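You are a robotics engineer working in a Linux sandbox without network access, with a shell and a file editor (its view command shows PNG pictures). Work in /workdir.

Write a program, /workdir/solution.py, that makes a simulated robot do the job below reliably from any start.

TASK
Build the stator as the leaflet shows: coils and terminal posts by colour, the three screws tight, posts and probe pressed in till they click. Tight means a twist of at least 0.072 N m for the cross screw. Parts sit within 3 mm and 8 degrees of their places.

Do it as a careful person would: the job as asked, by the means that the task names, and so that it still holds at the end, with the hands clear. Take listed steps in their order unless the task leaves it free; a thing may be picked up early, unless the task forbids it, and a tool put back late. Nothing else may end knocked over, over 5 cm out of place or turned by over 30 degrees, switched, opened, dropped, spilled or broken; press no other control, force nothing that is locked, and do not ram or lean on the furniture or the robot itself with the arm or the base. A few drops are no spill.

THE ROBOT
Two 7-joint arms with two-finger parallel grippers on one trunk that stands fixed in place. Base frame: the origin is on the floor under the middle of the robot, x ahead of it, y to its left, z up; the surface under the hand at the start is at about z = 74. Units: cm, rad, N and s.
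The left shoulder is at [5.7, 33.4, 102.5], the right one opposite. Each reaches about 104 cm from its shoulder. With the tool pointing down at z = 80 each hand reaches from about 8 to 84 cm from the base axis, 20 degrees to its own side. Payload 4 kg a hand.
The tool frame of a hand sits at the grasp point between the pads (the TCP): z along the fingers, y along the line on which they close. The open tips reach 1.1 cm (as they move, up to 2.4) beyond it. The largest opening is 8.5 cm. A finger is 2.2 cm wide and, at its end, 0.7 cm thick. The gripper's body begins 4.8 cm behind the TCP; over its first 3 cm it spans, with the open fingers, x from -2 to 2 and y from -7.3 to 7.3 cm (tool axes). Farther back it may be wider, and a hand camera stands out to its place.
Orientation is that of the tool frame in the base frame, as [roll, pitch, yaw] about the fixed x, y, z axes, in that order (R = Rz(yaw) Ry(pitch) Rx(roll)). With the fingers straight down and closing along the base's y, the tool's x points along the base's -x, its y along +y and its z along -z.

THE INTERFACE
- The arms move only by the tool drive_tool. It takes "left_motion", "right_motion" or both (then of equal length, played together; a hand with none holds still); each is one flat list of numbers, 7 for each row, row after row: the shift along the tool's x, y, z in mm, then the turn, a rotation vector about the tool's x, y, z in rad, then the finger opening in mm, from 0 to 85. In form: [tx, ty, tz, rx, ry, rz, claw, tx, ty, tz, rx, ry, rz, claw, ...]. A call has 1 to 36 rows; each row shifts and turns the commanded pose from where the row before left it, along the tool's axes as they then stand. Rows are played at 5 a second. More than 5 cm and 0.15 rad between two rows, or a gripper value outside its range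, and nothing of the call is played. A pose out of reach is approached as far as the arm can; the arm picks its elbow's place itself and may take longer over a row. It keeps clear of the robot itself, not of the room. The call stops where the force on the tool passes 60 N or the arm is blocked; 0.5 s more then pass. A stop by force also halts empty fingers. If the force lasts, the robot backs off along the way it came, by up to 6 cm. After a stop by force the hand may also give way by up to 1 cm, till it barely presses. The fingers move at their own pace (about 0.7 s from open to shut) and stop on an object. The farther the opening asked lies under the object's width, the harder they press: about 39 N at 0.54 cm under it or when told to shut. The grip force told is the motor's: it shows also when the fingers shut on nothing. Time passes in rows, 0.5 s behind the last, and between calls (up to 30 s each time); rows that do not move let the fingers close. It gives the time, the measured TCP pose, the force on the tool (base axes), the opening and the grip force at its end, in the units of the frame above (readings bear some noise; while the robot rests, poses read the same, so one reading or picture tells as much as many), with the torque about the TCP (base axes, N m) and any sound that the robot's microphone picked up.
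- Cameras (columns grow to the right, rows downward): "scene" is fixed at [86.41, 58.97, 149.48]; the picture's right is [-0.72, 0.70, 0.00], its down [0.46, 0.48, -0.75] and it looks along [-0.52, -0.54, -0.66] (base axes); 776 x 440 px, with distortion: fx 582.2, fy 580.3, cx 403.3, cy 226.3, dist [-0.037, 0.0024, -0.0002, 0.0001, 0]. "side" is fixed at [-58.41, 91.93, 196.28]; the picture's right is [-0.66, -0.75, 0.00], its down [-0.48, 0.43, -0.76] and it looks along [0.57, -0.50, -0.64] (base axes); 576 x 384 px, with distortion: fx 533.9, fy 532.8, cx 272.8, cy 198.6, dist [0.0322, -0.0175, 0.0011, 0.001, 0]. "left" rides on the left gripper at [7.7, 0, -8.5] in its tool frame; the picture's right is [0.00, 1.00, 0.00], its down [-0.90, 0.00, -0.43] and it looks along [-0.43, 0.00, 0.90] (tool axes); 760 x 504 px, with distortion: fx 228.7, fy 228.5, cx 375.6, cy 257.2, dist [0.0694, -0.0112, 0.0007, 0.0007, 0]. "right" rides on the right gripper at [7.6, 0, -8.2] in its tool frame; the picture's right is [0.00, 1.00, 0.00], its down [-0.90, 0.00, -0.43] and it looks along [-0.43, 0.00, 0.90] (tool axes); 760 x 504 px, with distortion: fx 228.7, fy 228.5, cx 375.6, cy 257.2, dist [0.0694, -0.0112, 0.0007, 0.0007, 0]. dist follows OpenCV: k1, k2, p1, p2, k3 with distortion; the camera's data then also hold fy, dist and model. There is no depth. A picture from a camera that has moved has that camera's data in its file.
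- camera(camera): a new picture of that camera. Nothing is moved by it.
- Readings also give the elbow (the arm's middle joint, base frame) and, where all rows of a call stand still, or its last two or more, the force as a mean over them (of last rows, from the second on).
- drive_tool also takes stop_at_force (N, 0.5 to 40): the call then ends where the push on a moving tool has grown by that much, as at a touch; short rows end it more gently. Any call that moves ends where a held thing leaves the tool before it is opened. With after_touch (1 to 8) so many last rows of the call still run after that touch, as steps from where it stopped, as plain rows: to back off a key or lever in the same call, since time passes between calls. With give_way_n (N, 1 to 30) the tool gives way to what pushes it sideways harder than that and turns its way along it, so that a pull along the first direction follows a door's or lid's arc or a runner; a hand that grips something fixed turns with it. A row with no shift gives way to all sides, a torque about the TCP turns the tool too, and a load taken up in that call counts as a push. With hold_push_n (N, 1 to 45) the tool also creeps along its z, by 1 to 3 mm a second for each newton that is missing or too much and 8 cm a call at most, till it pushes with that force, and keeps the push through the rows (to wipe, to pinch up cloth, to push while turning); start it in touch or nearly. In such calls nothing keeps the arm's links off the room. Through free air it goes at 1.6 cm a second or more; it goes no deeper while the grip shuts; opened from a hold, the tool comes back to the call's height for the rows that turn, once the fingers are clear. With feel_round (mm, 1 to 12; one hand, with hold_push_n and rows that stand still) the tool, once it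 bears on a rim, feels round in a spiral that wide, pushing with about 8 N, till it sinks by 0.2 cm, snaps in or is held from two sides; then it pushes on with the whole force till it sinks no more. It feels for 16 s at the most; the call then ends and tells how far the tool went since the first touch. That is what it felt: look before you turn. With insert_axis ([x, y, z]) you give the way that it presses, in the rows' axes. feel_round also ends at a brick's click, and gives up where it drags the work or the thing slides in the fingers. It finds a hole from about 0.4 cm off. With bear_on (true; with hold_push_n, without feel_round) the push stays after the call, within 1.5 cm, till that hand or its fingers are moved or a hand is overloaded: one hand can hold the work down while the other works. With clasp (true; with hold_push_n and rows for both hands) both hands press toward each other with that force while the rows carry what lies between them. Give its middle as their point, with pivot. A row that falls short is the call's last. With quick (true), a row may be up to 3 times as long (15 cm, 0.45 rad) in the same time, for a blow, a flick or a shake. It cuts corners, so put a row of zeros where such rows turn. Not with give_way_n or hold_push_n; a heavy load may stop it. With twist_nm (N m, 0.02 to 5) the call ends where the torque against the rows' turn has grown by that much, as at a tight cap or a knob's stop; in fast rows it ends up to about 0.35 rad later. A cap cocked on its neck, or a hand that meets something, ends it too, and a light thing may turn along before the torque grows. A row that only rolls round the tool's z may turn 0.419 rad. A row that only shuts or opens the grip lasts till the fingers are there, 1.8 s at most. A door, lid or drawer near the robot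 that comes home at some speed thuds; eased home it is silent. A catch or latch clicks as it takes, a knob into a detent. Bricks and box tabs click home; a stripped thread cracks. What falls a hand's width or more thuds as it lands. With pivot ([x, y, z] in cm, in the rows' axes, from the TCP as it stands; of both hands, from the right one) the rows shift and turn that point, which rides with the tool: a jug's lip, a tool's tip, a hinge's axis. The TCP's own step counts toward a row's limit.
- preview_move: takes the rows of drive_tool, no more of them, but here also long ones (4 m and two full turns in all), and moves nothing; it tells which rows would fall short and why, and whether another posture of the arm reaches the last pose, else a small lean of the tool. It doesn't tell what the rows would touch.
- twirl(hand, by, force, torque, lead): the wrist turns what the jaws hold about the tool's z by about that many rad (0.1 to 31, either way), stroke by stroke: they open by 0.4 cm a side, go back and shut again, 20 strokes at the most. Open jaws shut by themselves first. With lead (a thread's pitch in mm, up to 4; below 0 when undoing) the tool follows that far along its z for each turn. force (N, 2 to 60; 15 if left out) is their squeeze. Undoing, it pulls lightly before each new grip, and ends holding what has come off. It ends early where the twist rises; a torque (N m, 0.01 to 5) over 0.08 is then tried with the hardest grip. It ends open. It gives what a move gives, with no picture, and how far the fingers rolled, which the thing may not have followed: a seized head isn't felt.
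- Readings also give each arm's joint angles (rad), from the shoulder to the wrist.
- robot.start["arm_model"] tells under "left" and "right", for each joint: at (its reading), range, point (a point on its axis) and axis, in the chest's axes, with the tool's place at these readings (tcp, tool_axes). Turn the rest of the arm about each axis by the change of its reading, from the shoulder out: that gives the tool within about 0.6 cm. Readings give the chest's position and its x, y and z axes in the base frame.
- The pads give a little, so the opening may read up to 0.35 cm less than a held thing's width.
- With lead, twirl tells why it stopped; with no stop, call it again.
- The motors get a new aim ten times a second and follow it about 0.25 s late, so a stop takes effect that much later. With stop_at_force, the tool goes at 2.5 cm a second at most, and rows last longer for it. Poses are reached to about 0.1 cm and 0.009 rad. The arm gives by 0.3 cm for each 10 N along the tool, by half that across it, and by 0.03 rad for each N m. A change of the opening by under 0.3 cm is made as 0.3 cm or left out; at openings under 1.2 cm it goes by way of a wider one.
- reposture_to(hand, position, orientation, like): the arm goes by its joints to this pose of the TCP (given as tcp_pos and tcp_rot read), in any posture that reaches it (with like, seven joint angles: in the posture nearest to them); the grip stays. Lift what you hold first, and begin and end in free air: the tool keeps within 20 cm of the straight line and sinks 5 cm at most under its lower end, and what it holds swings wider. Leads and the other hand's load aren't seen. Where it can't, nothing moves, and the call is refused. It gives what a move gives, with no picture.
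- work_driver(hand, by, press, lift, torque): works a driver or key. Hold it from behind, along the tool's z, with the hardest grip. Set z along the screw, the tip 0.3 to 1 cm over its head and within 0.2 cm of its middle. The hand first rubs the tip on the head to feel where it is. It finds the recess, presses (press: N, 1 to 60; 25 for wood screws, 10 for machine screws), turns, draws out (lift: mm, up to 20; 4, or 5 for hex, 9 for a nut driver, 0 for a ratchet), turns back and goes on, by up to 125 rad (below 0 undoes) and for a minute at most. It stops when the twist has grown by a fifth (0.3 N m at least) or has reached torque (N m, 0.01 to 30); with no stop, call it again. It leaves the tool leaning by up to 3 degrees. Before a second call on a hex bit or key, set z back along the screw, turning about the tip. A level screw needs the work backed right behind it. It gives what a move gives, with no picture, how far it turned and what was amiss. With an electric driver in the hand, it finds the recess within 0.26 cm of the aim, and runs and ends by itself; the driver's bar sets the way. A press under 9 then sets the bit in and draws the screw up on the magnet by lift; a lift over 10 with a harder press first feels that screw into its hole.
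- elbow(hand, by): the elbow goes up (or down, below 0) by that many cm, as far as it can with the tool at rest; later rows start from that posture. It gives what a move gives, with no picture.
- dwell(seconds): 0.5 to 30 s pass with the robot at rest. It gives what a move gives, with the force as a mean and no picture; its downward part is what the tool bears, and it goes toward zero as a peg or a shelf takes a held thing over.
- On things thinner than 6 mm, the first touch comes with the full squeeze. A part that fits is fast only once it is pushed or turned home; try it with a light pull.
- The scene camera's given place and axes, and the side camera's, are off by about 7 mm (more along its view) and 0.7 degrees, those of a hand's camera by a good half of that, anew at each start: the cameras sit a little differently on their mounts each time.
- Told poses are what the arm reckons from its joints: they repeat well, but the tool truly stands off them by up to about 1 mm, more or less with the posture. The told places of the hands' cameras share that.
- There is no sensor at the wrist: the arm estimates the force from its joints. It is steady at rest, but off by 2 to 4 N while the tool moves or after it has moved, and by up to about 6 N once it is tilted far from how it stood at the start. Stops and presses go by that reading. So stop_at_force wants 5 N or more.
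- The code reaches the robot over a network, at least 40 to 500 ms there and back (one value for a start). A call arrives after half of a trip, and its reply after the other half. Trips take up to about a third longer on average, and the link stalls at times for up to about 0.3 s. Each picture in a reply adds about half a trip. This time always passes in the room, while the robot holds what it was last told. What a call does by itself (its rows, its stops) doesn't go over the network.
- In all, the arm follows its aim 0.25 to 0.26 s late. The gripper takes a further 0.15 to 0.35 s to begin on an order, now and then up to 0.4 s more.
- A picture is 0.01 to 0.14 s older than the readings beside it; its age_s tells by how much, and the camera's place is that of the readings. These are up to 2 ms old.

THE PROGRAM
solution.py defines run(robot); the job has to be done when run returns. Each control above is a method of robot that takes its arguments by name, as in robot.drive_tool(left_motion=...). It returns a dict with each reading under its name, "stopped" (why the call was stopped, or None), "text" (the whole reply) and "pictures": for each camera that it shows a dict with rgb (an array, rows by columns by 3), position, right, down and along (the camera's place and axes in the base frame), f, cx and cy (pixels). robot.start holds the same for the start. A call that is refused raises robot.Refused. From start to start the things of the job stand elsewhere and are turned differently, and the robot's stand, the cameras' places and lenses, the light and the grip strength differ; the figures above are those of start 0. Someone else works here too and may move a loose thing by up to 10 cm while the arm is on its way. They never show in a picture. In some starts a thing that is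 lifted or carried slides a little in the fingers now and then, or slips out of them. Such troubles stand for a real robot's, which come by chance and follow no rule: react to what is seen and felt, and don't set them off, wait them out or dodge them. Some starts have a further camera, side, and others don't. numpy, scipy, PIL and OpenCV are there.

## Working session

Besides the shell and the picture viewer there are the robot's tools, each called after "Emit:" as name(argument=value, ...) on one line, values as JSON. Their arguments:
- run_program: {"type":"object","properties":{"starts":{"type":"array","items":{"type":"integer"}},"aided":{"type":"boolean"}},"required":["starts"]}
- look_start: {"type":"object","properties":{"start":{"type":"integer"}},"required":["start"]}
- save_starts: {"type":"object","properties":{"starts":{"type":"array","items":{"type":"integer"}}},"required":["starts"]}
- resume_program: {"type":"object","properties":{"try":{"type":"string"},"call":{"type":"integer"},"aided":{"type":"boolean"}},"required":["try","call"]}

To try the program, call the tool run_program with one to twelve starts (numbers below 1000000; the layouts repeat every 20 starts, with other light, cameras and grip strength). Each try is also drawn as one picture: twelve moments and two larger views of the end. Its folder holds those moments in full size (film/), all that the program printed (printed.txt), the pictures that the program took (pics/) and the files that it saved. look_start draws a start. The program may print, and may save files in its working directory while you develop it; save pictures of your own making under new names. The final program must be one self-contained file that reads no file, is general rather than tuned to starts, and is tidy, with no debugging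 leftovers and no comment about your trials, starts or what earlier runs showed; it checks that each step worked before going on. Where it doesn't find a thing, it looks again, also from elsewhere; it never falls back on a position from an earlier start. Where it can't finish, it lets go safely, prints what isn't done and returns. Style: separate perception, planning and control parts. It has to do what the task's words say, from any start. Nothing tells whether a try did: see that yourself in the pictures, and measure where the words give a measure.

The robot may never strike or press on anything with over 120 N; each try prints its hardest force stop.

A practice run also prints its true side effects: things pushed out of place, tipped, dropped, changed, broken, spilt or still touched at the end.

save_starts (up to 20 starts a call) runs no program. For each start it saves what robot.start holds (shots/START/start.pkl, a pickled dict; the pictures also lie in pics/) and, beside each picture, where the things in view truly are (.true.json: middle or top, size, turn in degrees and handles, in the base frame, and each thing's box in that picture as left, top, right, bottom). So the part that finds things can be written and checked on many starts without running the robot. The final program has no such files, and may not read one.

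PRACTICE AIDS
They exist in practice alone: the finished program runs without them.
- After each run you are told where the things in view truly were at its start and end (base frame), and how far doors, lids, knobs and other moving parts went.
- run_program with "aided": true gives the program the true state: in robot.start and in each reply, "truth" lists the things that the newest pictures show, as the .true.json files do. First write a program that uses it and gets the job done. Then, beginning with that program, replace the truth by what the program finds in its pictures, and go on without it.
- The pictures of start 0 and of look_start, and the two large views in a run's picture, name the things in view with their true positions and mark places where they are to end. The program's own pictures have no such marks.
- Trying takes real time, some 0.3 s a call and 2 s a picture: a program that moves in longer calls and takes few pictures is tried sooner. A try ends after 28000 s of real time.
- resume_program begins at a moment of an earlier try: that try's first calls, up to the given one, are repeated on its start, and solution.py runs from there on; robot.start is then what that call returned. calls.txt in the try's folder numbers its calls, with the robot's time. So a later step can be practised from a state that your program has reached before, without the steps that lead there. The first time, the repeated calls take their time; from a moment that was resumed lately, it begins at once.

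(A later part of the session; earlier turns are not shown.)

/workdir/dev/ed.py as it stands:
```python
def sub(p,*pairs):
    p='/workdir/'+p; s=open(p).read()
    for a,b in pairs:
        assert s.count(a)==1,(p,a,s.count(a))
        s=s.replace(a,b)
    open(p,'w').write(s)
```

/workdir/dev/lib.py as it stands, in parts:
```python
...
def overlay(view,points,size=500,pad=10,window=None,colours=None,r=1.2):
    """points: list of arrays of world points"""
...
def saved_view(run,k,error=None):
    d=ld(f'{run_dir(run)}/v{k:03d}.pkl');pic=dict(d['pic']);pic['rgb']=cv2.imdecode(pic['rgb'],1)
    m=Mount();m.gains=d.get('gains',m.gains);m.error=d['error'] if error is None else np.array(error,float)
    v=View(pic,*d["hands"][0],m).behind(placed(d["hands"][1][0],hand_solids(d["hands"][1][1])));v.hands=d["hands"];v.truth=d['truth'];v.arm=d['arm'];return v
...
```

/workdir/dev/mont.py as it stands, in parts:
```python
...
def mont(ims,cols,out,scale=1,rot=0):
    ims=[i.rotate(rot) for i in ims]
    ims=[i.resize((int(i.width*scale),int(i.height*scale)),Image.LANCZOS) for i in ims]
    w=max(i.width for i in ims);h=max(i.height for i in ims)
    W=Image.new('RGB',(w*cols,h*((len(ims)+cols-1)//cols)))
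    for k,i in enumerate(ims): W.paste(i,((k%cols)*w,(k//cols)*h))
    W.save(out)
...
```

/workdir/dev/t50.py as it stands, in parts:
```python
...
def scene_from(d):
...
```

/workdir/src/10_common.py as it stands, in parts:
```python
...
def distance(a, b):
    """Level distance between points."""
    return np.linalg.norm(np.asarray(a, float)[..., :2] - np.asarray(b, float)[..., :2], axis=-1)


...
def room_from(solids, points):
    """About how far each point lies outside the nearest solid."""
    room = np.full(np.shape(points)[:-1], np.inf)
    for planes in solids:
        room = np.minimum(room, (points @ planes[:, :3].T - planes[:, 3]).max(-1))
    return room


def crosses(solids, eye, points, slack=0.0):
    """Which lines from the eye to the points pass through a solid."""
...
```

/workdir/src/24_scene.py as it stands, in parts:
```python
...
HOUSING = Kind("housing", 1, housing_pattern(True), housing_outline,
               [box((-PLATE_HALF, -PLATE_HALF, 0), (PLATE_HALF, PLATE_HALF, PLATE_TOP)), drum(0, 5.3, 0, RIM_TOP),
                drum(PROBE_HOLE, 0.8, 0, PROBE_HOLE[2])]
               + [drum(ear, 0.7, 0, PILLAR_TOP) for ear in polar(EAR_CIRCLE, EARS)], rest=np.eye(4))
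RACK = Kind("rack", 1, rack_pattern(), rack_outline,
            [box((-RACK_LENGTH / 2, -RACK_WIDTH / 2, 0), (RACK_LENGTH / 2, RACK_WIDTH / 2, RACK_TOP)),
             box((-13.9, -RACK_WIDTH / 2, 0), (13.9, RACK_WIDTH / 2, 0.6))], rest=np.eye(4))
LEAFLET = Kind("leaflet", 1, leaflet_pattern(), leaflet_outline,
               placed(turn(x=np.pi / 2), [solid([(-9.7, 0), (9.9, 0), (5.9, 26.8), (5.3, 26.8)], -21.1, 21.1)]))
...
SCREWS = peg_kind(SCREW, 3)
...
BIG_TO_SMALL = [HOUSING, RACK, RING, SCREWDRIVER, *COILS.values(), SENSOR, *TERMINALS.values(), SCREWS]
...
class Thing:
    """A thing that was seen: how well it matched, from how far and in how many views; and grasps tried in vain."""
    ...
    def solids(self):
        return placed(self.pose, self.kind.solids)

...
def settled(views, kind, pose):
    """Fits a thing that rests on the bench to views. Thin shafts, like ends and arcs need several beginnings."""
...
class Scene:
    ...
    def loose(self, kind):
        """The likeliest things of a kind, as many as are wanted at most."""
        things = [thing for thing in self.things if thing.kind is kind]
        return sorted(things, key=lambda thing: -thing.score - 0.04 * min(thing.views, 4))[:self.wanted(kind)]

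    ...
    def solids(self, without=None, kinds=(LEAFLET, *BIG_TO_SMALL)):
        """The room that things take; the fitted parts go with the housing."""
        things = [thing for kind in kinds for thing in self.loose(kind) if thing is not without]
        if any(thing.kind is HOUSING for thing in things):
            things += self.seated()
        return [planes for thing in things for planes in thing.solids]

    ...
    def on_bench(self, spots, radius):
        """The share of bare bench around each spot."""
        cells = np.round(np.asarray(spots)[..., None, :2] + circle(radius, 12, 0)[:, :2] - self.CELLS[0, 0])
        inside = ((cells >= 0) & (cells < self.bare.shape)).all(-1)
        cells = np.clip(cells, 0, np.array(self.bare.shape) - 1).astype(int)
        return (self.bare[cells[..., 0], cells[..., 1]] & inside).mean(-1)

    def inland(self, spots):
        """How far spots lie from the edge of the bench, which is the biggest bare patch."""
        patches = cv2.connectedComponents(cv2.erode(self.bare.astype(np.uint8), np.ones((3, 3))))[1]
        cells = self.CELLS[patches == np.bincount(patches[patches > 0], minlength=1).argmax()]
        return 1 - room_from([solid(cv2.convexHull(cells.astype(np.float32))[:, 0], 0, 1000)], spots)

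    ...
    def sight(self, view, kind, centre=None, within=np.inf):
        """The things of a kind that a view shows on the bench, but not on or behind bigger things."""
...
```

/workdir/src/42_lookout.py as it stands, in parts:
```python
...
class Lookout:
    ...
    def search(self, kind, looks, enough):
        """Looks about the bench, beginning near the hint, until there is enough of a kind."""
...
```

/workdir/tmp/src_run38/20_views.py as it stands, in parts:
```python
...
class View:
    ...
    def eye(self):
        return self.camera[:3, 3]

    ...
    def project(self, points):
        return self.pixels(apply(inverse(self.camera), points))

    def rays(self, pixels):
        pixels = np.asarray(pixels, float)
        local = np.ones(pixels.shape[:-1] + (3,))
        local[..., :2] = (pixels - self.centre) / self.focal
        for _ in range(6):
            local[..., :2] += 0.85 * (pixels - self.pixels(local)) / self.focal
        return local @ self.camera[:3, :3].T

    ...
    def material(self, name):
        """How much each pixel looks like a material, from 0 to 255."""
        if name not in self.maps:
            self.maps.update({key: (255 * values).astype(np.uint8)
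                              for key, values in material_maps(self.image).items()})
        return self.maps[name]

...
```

```bash
cd /workdir && cat dev/t50.py dev/t44.py dev/lib.py dev/lg.sh dev/ed.py; ls runs/040_start4 | head -50; cat dev/exp/e18.py; cat dev/exp/e15.py
```

```text
from lib import *
import lib
KINDS={k.name:k for k in [LEAFLET,*BIG_TO_SMALL]}
def scene_from(d):
    f=sorted(glob.glob(d+'/cp_*.pkl'),key=lambda f:int(f.split('cp_')[1][:-4]))
    sc=Scene(); sc.surveyed=True
    if f:
        st=ld(f[0]); sc.things=[Thing(**{**t,'kind':KINDS[t['kind']]}) for t in st['things']]; sc.bench=st['bench']
        sc.bare=np.unpackbits(st['bare'])[:sc.bare.size].reshape(sc.bare.shape).astype(bool)
    else:
        vs=[saved_view(d,k) for k in range(1,9)]
        for k,v in enumerate(vs): w=saved_view(d,14 if k<4 else 11); v.mount=saved_view(d,[j for j in range(15,33) if saved_view(d,j).arm==v.arm][0]).mount
        sc.surveyed=False; sc.find_leaflet(vs); sc.take_in(vs,BIG_TO_SMALL); sc.surveyed=True
    return sc
def run(d,ks):
    sc=scene_from(d); n=0
    for k in ks:
        try: v=saved_view(d,k)
        except: break
        if not v.truth: continue
        out=[]; n+=1
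        for t in sc.sight(v,SCREWS):
            if t.pose[2,2]>-.8: continue
            c=t.middle; al=min(v.truth,key=lambda t:distance(t['centre'],c)); dd=distance(al['centre'],c)
            tag=(al['name'][-7:]+('UP' if al['name']=='cross screw' and abs(al['centre'][2]-75)<.15 else '')) if dd<3 else 'none'
            out.append(f"{tag} {t.score/.7:.2f} d{dd:.1f} r{t.range:.0f} @{c[0]:.0f},{c[1]:.0f}")
        if out: print(d[-10:],k,' | '.join(out))
    print(n,'views')
if __name__=='__main__':
    for s in (4,3,10): run(f'/workdir/runs/039_start{s}',range(15,33))
    for s in (20,24): run(f'/workdir/runs/038_start{s}',range(15,70))
from lib import *
# t44.py run_start x y z radius views...
d=glob.glob(f'/workdir/runs/0{sys.argv[1]}_start{sys.argv[2]}')[0]; p=np.array(list(map(float,sys.argv[3:6]))); R=float(sys.argv[6]); ims=[]
for k in map(int,sys.argv[7:]):
    v=saved_view(d,k); uv=v.project(p); r=R*229/np.linalg.norm(p-v.eye)
    ims.append(overlay(v,[p[None]],330,window=(*(uv-r),*(uv+r))))
mont(ims,min(len(ims),5),'/workdir/tmp/m.png')
import glob,pickle,json,sys,time
sys.path.insert(0,'/workdir/dev')
for _f in sorted(glob.glob('/workdir/src/*.py')): exec(compile(open(_f).read(),_f,'exec'),globals())
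from PIL import Image
from mont import mont
np.set_printoptions(precision=3,suppress=True,linewidth=170)
def ld(f): return pickle.load(open(f,'rb'))
def start_view(s,n):
    st=ld(f'/workdir/shots/{s}/start.pkl')
    tool=frame(Rotation.from_euler('xyz',st[n+'_tcp_rot']).as_matrix(),st[n+'_tcp_pos'])
    return View(st['pictures'][n],tool,st[n+'_finger_gap'],Mount())
def start_truth(s):
    seen={}
    for f in sorted(glob.glob(f'/workdir/shots/{s}/pics/*.true.json')):
        for t in json.load(open(f))['things']: seen[(t['name'],tuple(t['centre']))]=t
    return list(seen.values())
def old_view(f,mount):
    d=ld(f); return View(d['pic'],frame(d['R'],d['p']),d['gap'],mount)
def overlay(view,points,size=500,pad=10,window=None,colours=None,r=1.2):
    """points: list of arrays of world points"""
    uvs=[view.project(p) for p in points]
    if window is None:
        al=np.concatenate(uvs); lo=al.min(0)-pad;hi=al.max(0)+pad
    else: lo,hi=np.array(window[:2],float),np.array(window[2:],float)
    s=size/max(hi-lo); wh=np.ceil((hi-lo)*s).astype(int) if window is not None else (size,size)
    if window is None: lo=(lo+hi)/2-size/s/2
    im=cv2.warpAffine(np.clip(view.image,0,255).astype(np.uint8),np.array([[s,0,-lo[0]*s],[0,s,-lo[1]*s]]),tuple(map(int,wh)),flags=cv2.INTER_CUBIC)
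    cols=colours or [(255,0,255),(0,255,255),(255,128,0),(0,0,0),(255,255,255),(255,0,0),(0,0,255)]
    for k,uv in enumerate(uvs):
        for p in (uv-lo)*s:
            if np.abs(p).max()<5000: cv2.circle(im,(int(p[0]*16),int(p[1]*16)),int(r*16),cols[k%len(cols)],-1,cv2.LINE_AA,4)
    return Image.fromarray(im)
def outline_points(view,outline,pose):
    e=outline(apply(inverse(pose),view.eye));p=apply(pose,e.points);return p[view.sees(p)]
def pattern_points(pattern,pose): return [apply(pose,p) for _,p in pattern.marks]
def run_dir(n): return sorted(glob.glob(f'/workdir/runs/{n:03d}_*'))[0] if isinstance(n,int) else n
def saved_view(run,k,error=None):
    d=ld(f'{run_dir(run)}/v{k:03d}.pkl');pic=dict(d['pic']);pic['rgb']=cv2.imdecode(pic['rgb'],1)
    m=Mount();m.gains=d.get('gains',m.gains);m.error=d['error'] if error is None else np.array(error,float)
    v=View(pic,*d["hands"][0],m).behind(placed(d["hands"][1][0],hand_solids(d["hands"][1][1])));v.hands=d["hands"];v.truth=d['truth'];v.arm=d['arm'];return v
def crop(v,window=(230,120,530,380),size=450): return overlay(v,[],size,window=window)
SURVEYS={int(d.split('start')[1]):d for d in glob.glob('/workdir/runs/02[01]_start*')}
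SURVEYS.update({7:'/workdir/runs/023_start7',14:'/workdir/runs/023_start14'})
def survey(s,calibrated=True):
    vs=[saved_view(SURVEYS[s],k) for k in range(1,9)]
    for g in (vs[:4],vs[4:]):
        m=Mount()
        for v in g: v.mount=m
        if calibrated:
            calibrate_colours(g);calibrate_by_pads(g[::2])
    return vs
def all_truth(vs):
    return list({(t['name'],tuple(t['centre'])):t for v in vs for t in v.truth}.values())
def scatter(groups,title,size=330,lim=(0,1,0,1)):
    im=np.full((size,size,3),255,np.uint8)
    for t in np.linspace(0,1,11):
        cv2.line(im,(int(t*(size-1)),0),(int(t*(size-1)),size),(225,225,225));cv2.line(im,(0,int(t*(size-1))),(size,int(t*(size-1))),(225,225,225))
    for pts,c in groups:
        for x,y in pts: cv2.circle(im,(int((x-lim[0])/(lim[1]-lim[0])*(size-1)),int((1-(y-lim[2])/(lim[3]-lim[2]))*(size-1))),2,c,-1)
    cv2.putText(im,title,(5,15),0,.5,(0,0,0));cv2.rectangle(im,(0,0),(size-1,size-1),(0,0,0));return Image.fromarray(im)
#!/bin/bash
# lg.sh run start from to : compact log between call numbers
awk -v a=$3 -v b=$4 '{n=substr($1,2)+0; if(n>=a&&n<=b) print}' /workdir/runs/0$1_start$2/log.txt | grep -v -E "${5:-XXXX}" | sed -E 's/np\.float64//g; s/ +/ /g; s/t=[0-9]+ //; s/drive_tool: //; s/\((left|right) hand\): //; s/the push on the tool has grown by/push+/' | cut -c1-${W:-150}
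def sub(p,*pairs):
    p='/workdir/'+p; s=open(p).read()
    for a,b in pairs:
        assert s.count(a)==1,(p,a,s.count(a))
        s=s.replace(a,b)
    open(p,'w').write(s)
calls.txt
film
film.png
hops.txt
log.txt
pics
printed.txt
solution.py
v001.pkl
v002.pkl
v003.pkl
v004.pkl
v005.pkl
v006.pkl
v007.pkl
v008.pkl
v009.pkl
v010.pkl
v011.pkl
v012.pkl
v013.pkl
v014.pkl
v015.pkl
v016.pkl
v017.pkl
v018.pkl
v019.pkl
v020.pkl
v021.pkl
v022.pkl
v023.pkl
v024.pkl
v025.pkl
v026.pkl
v027.pkl
v028.pkl
v029.pkl

def run(robot):
    job = Job(robot); sc, h, lk, mv = job.scene, job.handler, job.lookout, job.mover
    rng = np.random.default_rng(int(abs(robot.start["left_tcp_pos"][0] * 100)))
    job.attempt(*job.steps()[0])
    for kind, ob in ((SCREWS, LEAFLET), (SCREWS, RACK), (SCREWS, HOUSING), (COILS["red"], LEAFLET), (COILS["blue"], RACK), (TERMINALS["red"], LEAFLET)):
        try:
            things = [t for t in sc.loose(kind) if not (kind.peg and t.stands)]
            if not things: continue
            thing, O = things[rng.integers(len(things))], sc.loose(ob)[0]
            if not kind.peg:
                lk.inspect(thing); h.drag(thing)
                if thing not in sc.things or thing.stands: note("NOT TOPPLED"); continue
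            w = 2 * kind.peg.radius if kind.peg else 3.6
            walls = {LEAFLET: [upright(-9.65, y, 0) for y in range(-18, 19, 3)],
                     RACK: [upright(x, s * 1.7, 0, -s * np.pi / 2) for x in range(-9, 10, 3) for s in (-1, 1)],
                     HOUSING: [turn(z=a) @ upright(-7.3, y, 0) for a in np.arange(4) * np.pi / 2 for y in (-3, 0, 3)]}[ob]
            walls = [O.pose @ x for x in walls]
            walls = [x for x in walls if room_from(sc.solids(thing), apply(x, [(-3.5, y, .3) for y in (-2, 0, 2)] + [(-7, 0, .3)])).min() > 2.5 and sc.inland(x[:3, 3]) > 10]
            walls.sort(key=lambda x: min(abs(distance(x[:3, 3], a.kinematics.shoulder) - 55) for a in job.rig.arms))
            wall = walls[0]; wall[2, 3] = sc.bench
            rests = restings(kind, False)[0 if kind.peg else 1:]
            poses = [wall @ shift(x=-2 - w / 2) @ turn(z=s * np.pi / 2 + (0 if abs(r[0, 2]) > .7 else np.pi / 2)) @ r for r in rests for s in (-1, 1)]
            for _ in range(4):
                if thing in sc.things: h.move(thing, poses)
            thing = min(sc.loose(kind), key=lambda t: distance(t.middle, wall[:3, 3]))
            if distance(thing.middle, wall[:3, 3]) > 6: note("NOT MOVED"); continue
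            first = apply(wall, (-2 - w - 2.2, 0, 0))
            st = mv.handiest(plan_stance(a, mv.planner(a), [leaned(shift(*first) @ frame(wall[:3, :3]) @ turn(z=s * np.pi / 2) @ frame(DOWN) @ shift(z=-fingertip(0)), first, apply(wall, (-50, 0, 0)), l) for s in (-1, 1) for l in (0, .2)], 0, 6) for a in job.rig.arms)
            mv.go_over(st, 6); arm = st.arm; arm.grip(0); arm.touch(st.tool, .8, -.6)
            arm.glide(shift(*wall[:3, 0] * (4.2 - .72 + .05) + .1 * UP) @ arm.pose, .25, stop_at_force=6)
            arm.glide(shift(*wall[:3, 0] * -1 + .5 * UP) @ arm.pose, .5); arm.rise(8)
            lk.inspect(thing)
            note("AT WALL", kind.name, ob.name, apply(inverse(wall), thing.middle), thing.pose[:3, 2] @ wall[:3, :3], thing in sc.things)
            for n in range(8):
                if thing not in sc.things: break
                try: h.restage([thing])
                except Setback as e: note("SETBACK", e); job.recover(e)
            note("RESULT", n, [t.middle for t in sc.loose(kind)])
        except Setback as e:
            note("SETBACK", e); job.recover(e)
        except IndexError: note("no wall")
    job.finish()


def run(robot):
    job = Job(robot); sc, h, lk, mv = job.scene, job.handler, job.lookout, job.mover
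    rng = np.random.default_rng(int(abs(robot.start["left_tcp_pos"][0] * 100)))
    steps = job.steps()
    job.attempt(*steps.pop(0))
    for colour in rng.permutation(list(COILS))[:2]:
        try:
            thing = sc.loose(COILS[colour])[0]
            plan = mv.handiest([p for arm in job.rig.arms for p in plan_picks(arm, mv.planner(arm, thing), thing, COIL_GRASPS)])
            if not plan or not (h.pick(plan) or h.pick(plan)): continue
            arm = plan.arm
            spots = sc.free_spots(6); spots = spots[distance(spots, arm.kinematics.shoulder) < 65]
            spot = spots[np.argsort(sc.risk(spots) + rng.random(len(spots)) * .5)[0]]
            st = plan_stance(arm, mv.planner(arm), [arm.tool_for(upright(*spot, y) @ restings(thing.kind, False)[0]) for y in np.arange(6)], 4, 9)
            mv.go_over(st, rng.uniform(5, 8))
            arm.load = None
            d = polar(rng.uniform(.5, 1.5), rng.uniform(0, 6.3))
            arm.drive([shift(*d * k) @ arm.pose for k in (1, 2, 3, 4)], 5.0)
            note("TEST DROP", colour)
            lk.follow(Thing(thing.kind, shift(*spot)))
        except Setback as e:
            note("SETBACK", e)
    while steps and job.attempt(*steps[0]):
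        steps.pop(0)
        checkpoint(job, steps)
    job.finish()
    print("Not done: " + ", ".join(name for name, _ in steps) if steps else "The stator is built.")
```

```bash
cd /workdir/dev && cat > t52.py <<'EOF'
from t50 import *
import sys
cases=[('040_start4',(45.5,-14.8),range(17,26)),('040_start14',(42.6,-10.6),range(19,27)),('040_start14',(62.8,23.0),range(15,20))]
ims=[]
for d,p,ks in cases:
    d='/workdir/runs/'+d; sc=scene_from(d)
    for k in ks:
        v=saved_view(d,k)
        ts=[t for t in v.truth or [] if t['name']=='cross screw' and distance(t['centre'],p)<1.0]
        if not ts: continue
        t=ts[0]; c=np.array(t['centre'])
        found=sc.sight(v,SCREWS,c,15)
        print(d[-10:],k,c,t.get('turn'),t.get('tilt'),[(round(distance(f.middle,c),2),round(f.score,2),round(np.degrees(np.arctan2(f.pose[1,2],f.pose[0,2])))) for f in found])
        uv=v.project(c); r=2.5*229/np.linalg.norm(c-v.eye)
        ims.append(overlay(v,[],260,window=(*(uv-r),*(uv+r))))
mont(ims,min(len(ims),5),'/workdir/tmp/m.png')
EOF
OMP_NUM_THREADS=1 python t52.py
```

```text
Traceback (most recent call last):
  File "/workdir/dev/t52.py", line 6, in <module>
    d='/workdir/runs/'+d; sc=scene_from(d)
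                             ~~~~~~~~~~^^^
  File "/workdir/dev/t50.py", line 12, in scene_from
    for k,v in enumerate(vs): w=saved_view(d,14 if k<4 else 11); v.mount=saved_view(d,[j for j in range(15,33) if saved_view(d,j).arm==v.arm][0]).mount
                                                                                                                  ~~~~~~~~~~^^^^^
  File "/workdir/dev/lib.py", line 38, in saved_view
    d=ld(f'{run_dir(run)}/v{k:03d}.pkl');pic=dict(d['pic']);pic['rgb']=cv2.imdecode(pic['rgb'],1)
  File "/workdir/dev/lib.py", line 7, in ld
    def ld(f): return pickle.load(open(f,'rb'))
                                  ~~~~^^^^^^^^
FileNotFoundError: [Errno 2] No such file or directory: '/workdir/runs/040_start4/v030.pkl'
```

View /workdir/tmp/m.png

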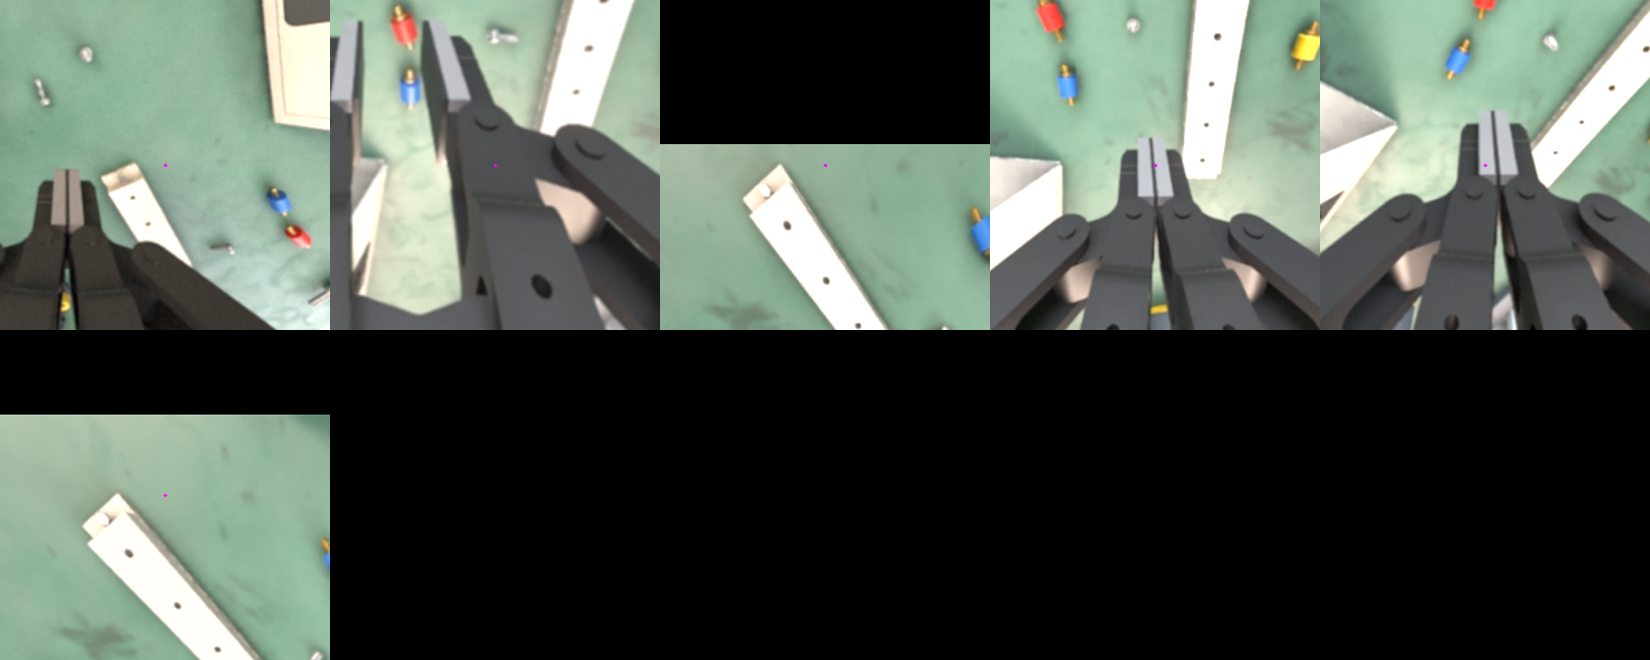

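```bash
cd /workdir/dev && python - <<'EOF'
from ed import sub
sub('dev/t50.py',("[j for j in range(15,33) if saved_view(d,j).arm==v.arm][0]","next(j for j in range(15,33) if saved_view(d,j).arm==v.arm)"))
EOF
OMP_NUM_THREADS=1 python t52.py
```

```text
040_start4 20 [ 45.5 -14.8  74.3] None 81 [(np.float64(11.48), np.float64(0.76), -18), (np.float64(0.1), np.float64(0.72), -109)]
040_start4 21 [ 45.5 -14.8  74.3] None 81 [(np.float64(11.55), np.float64(0.86), -14)]
040_start4 22 [ 45.5 -14.8  74.3] None 81 [(np.float64(11.55), np.float64(0.85), -13)]
040_start4 23 [ 45.5 -14.8  74.3] None 81 []
040_start4 24 [ 45.5 -14.8  74.3] None 81 []
040_start4 25 [ 45.5 -14.8  74.3] None 81 []
40_start14 21 [ 42.6 -10.6  74.3] None 80 [(np.float64(9.3), np.float64(0.87), -167)]
40_start14 22 [ 42.6 -10.6  74.3] None 80 [(np.float64(9.32), np.float64(0.81), -174), (np.float64(0.25), np.float64(0.71), 44)]
40_start14 23 [ 42.6 -10.6  74.3] None 80 [(np.float64(9.34), np.float64(0.78), -175)]
40_start14 24 [ 42.6 -10.6  74.3] None 80 []
40_start14 25 [ 42.6 -10.6  74.3] None 80 []
40_start14 26 [ 42.6 -10.6  74.3] None 80 []
```

View /workdir/tmp/m.png

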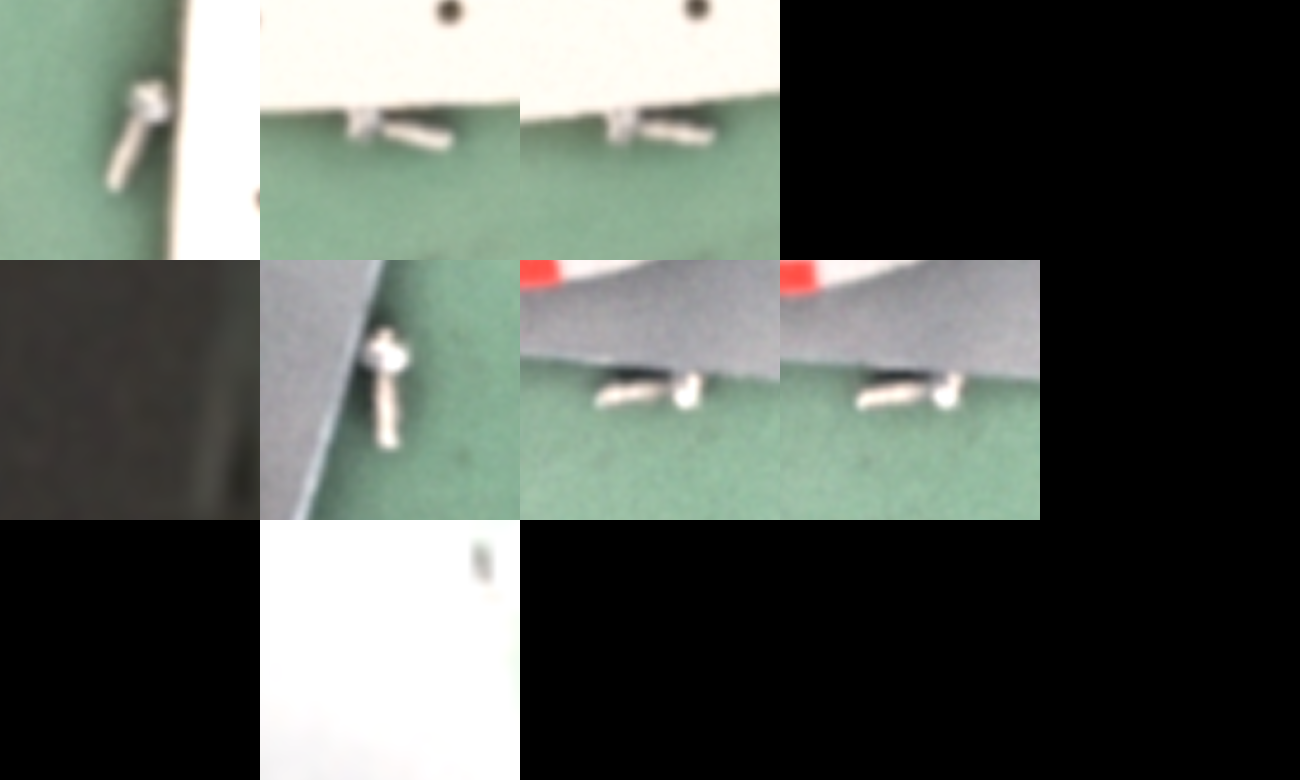

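```bash
cd /workdir/dev && cat > t53.py <<'EOF'
from t50 import *
import sys
def walled(view, solids, slack=0.15, steel=110):
    grid_ = np.stack(np.meshgrid(*(np.arange(0.5, n, 2) for n in view.size)), -1)
    wall = cv2.resize(crosses(solids, view.eye, view.eye + 90 * view.rays(grid_), slack).astype(np.uint8), tuple(view.size), interpolation=cv2.INTER_NEAREST)>0
    view.material('bench')
    v=copy.copy(view); v.maps=dict(view.maps)
    v.maps['bench']=np.where(wall,255,view.maps['bench']).astype(np.uint8)
    v.maps['steel']=np.where(wall,np.minimum(view.maps['steel'],steel),view.maps['steel']).astype(np.uint8)
    v.mask=view.clear; v.screens=view.screens+list(solids)
    return v
def sight2(sc,view,centre=None,within=np.inf,**kw):
    kind=SCREWS
    for other in sc.loose(RACK)+sc.loose(LEAFLET)+sc.loose(HOUSING):
        if centre is not None and room_from(other.solids,centre)<6:
            f=settled([view],other.kind,other.pose)
            if f.share>.5: other.pose=f.pose
    walls=sc.solids(kinds=(HOUSING,RACK,LEAFLET))
    others=sc.solids(kinds=[k for k in BIG_TO_SMALL if k not in (HOUSING,RACK,SCREWS)])
    v=walled(view,walls,**kw)
    def allowed(spots):
        near = np.flatnonzero((distance(spots, view.eye) < 1.5 * (view.eye[2] - sc.bench)) & (distance(spots, spots if centre is None else centre) < within))
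        near = near[(sc.on_bench(spots[near], 2 + kind.pattern.size / 2) > 0.3) & (sc.inland(spots[near]) > 1)]
        return near[~crosses(others, view.eye, spots[near], 0.5)]
    out=[]
    for match,pose in search(v,kind.pattern,sc.bench,allowed,7):
        if match>.28:
            f=settled([v],kind,pose@kind.rest); out.append((Thing(kind,f.pose,(match+f.share)/2),match,f.share))
    return out
if __name__=='__main__':
  cases=[('040_start4',(45.5,-14.8),range(17,23)),('040_start14',(42.6,-10.6),range(19,25)),('040_start14',(62.8,23.0),range(15,20))]
  for d,p,ks in cases:
    d='/workdir/runs/'+d; sc=scene_from(d)
    for k in ks:
        v=saved_view(d,k)
        ts=[t for t in v.truth or [] if t['name']=='cross screw' and distance(t['centre'],p)<2.0]
        if not ts: continue
        t=ts[0]; c=np.array(t['centre'])
        for kw in (dict(slack=.05),dict(slack=.15),dict(slack=.25)):
            found=sight2(sc,v,c,15,**kw)
            print(d[-10:],k,kw,[(float(round(distance(f.middle,c),2)),float(round(m,2)),float(round(s,2)),round(np.degrees(np.arctan2(f.pose[1,2],f.pose[0,2])))) for f,m,s in found if f.score>.5])
EOF
OMP_NUM_THREADS=1 python t53.py
```

```text
040_start4 20 {'slack': 0.05} [(11.65, 1.0, 0.46, -14), (0.16, 0.98, 0.69, 66), (11.88, 0.84, 0.44, 65), (1.37, 0.78, 0.36, 53), (11.22, 0.78, 0.22, 108)]
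040_start4 20 {'slack': 0.15} [(11.65, 1.0, 0.46, -14), (0.16, 0.98, 0.72, 67), (11.88, 0.84, 0.44, 65), (11.27, 0.77, 0.26, 101)]
040_start4 20 {'slack': 0.25} [(11.65, 1.0, 0.46, -14), (0.16, 0.98, 0.72, 67), (11.88, 0.84, 0.44, 65), (1.07, 0.78, 0.55, 47), (11.27, 0.77, 0.26, 101)]
040_start4 21 {'slack': 0.05} [(11.55, 1.0, 0.72, -14), (0.44, 0.95, 0.69, 76), (14.16, 0.81, 0.32, 45), (1.37, 0.8, 0.77, 60), (8.85, 0.78, 0.3, -163)]
040_start4 21 {'slack': 0.15} [(11.55, 1.0, 0.72, -14), (0.32, 0.95, 0.6, -96), (14.16, 0.81, 0.32, 45), (8.85, 0.78, 0.3, -163), (8.73, 0.76, 0.31, 157)]
040_start4 21 {'slack': 0.25} [(11.55, 1.0, 0.72, -14), (0.32, 0.95, 0.6, -96), (14.16, 0.81, 0.32, 45), (8.85, 0.78, 0.3, -163), (8.73, 0.76, 0.31, 157)]
040_start4 22 {'slack': 0.05} [(11.56, 1.0, 0.71, -13), (0.39, 0.95, 0.69, -101), (1.29, 0.88, 0.53, 116), (8.77, 0.78, 0.38, -160), (13.99, 0.76, 0.35, 41)]
040_start4 22 {'slack': 0.15} [(11.55, 1.0, 0.7, -13), (0.39, 0.95, 0.74, 82), (8.77, 0.78, 0.38, -162), (14.03, 0.76, 0.36, 39)]
040_start4 22 {'slack': 0.25} [(11.55, 1.0, 0.7, -13), (0.38, 0.95, 0.77, -100), (8.77, 0.78, 0.38, -162), (14.03, 0.76, 0.36, 39)]
40_start14 21 {'slack': 0.05} [(9.3, 1.0, 0.75, -167), (0.1, 0.98, 0.73, 59), (14.47, 0.83, 0.37, 106), (13.52, 0.83, 0.47, -106), (11.2, 0.82, 0.49, -105)]
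40_start14 21 {'slack': 0.15} [(9.3, 1.0, 0.75, -167), (0.09, 0.98, 0.72, 60), (15.11, 0.8, 0.55, 105), (13.85, 0.8, 0.61, -100), (12.84, 0.79, 0.34, 92), (12.34, 0.78, 0.35, -135)]
40_start14 21 {'slack': 0.25} [(9.3, 1.0, 0.75, -167), (0.09, 0.98, 0.8, 58), (12.84, 0.79, 0.34, 92), (12.34, 0.78, 0.35, -135), (14.25, 0.77, 0.34, -99)]
40_start14 22 {'slack': 0.05} [(9.27, 1.0, 0.58, -169), (0.29, 0.95, 0.6, 42), (1.44, 0.88, 0.8, -114), (9.24, 0.78, 0.22, -14)]
40_start14 22 {'slack': 0.15} [(9.32, 1.0, 0.63, -174), (0.2, 0.95, 0.64, -140), (1.38, 0.86, 0.53, 13), (9.4, 0.78, 0.32, -25)]
40_start14 22 {'slack': 0.25} [(9.32, 1.0, 0.63, -174), (0.25, 0.94, 0.68, 44), (9.4, 0.78, 0.32, -25)]
40_start14 23 {'slack': 0.05} [(9.34, 1.0, 0.55, -175), (0.12, 0.95, 0.58, -146), (1.12, 0.87, 0.58, 8), (5.61, 0.75, 0.67, 57)]
40_start14 23 {'slack': 0.15} [(9.34, 1.0, 0.55, -175), (0.11, 0.95, 0.54, -146)]
40_start14 23 {'slack': 0.25} [(9.34, 1.0, 0.55, -175), (0.13, 0.95, 0.56, -146)]
40_start14 24 {'slack': 0.05} []
40_start14 24 {'slack': 0.15} []
40_start14 24 {'slack': 0.25} []
40_start14 16 {'slack': 0.05} [(0.04, 0.9, 0.9, 95), (1.21, 0.81, 0.68, -141), (13.58, 0.78, 0.36, 138), (12.72, 0.78, 0.37, 109)]
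40_start14 16 {'slack': 0.15} [(0.04, 0.84, 0.9, 95), (12.72, 0.8, 0.44, -84), (13.58, 0.78, 0.36, 138), (1.2, 0.77, 0.74, -142)]
40_start14 16 {'slack': 0.25} [(12.72, 0.8, 0.44, -84), (13.58, 0.78, 0.36, 138), (0.04, 0.74, 0.9, 95)]
40_start14 17 {'slack': 0.05} []
40_start14 17 {'slack': 0.15} []
40_start14 17 {'slack': 0.25} []
40_start14 18 {'slack': 0.05} []
40_start14 18 {'slack': 0.15} []
40_start14 18 {'slack': 0.25} []
40_start14 19 {'slack': 0.05} []
40_start14 19 {'slack': 0.15} []
40_start14 19 {'slack': 0.25} []
```

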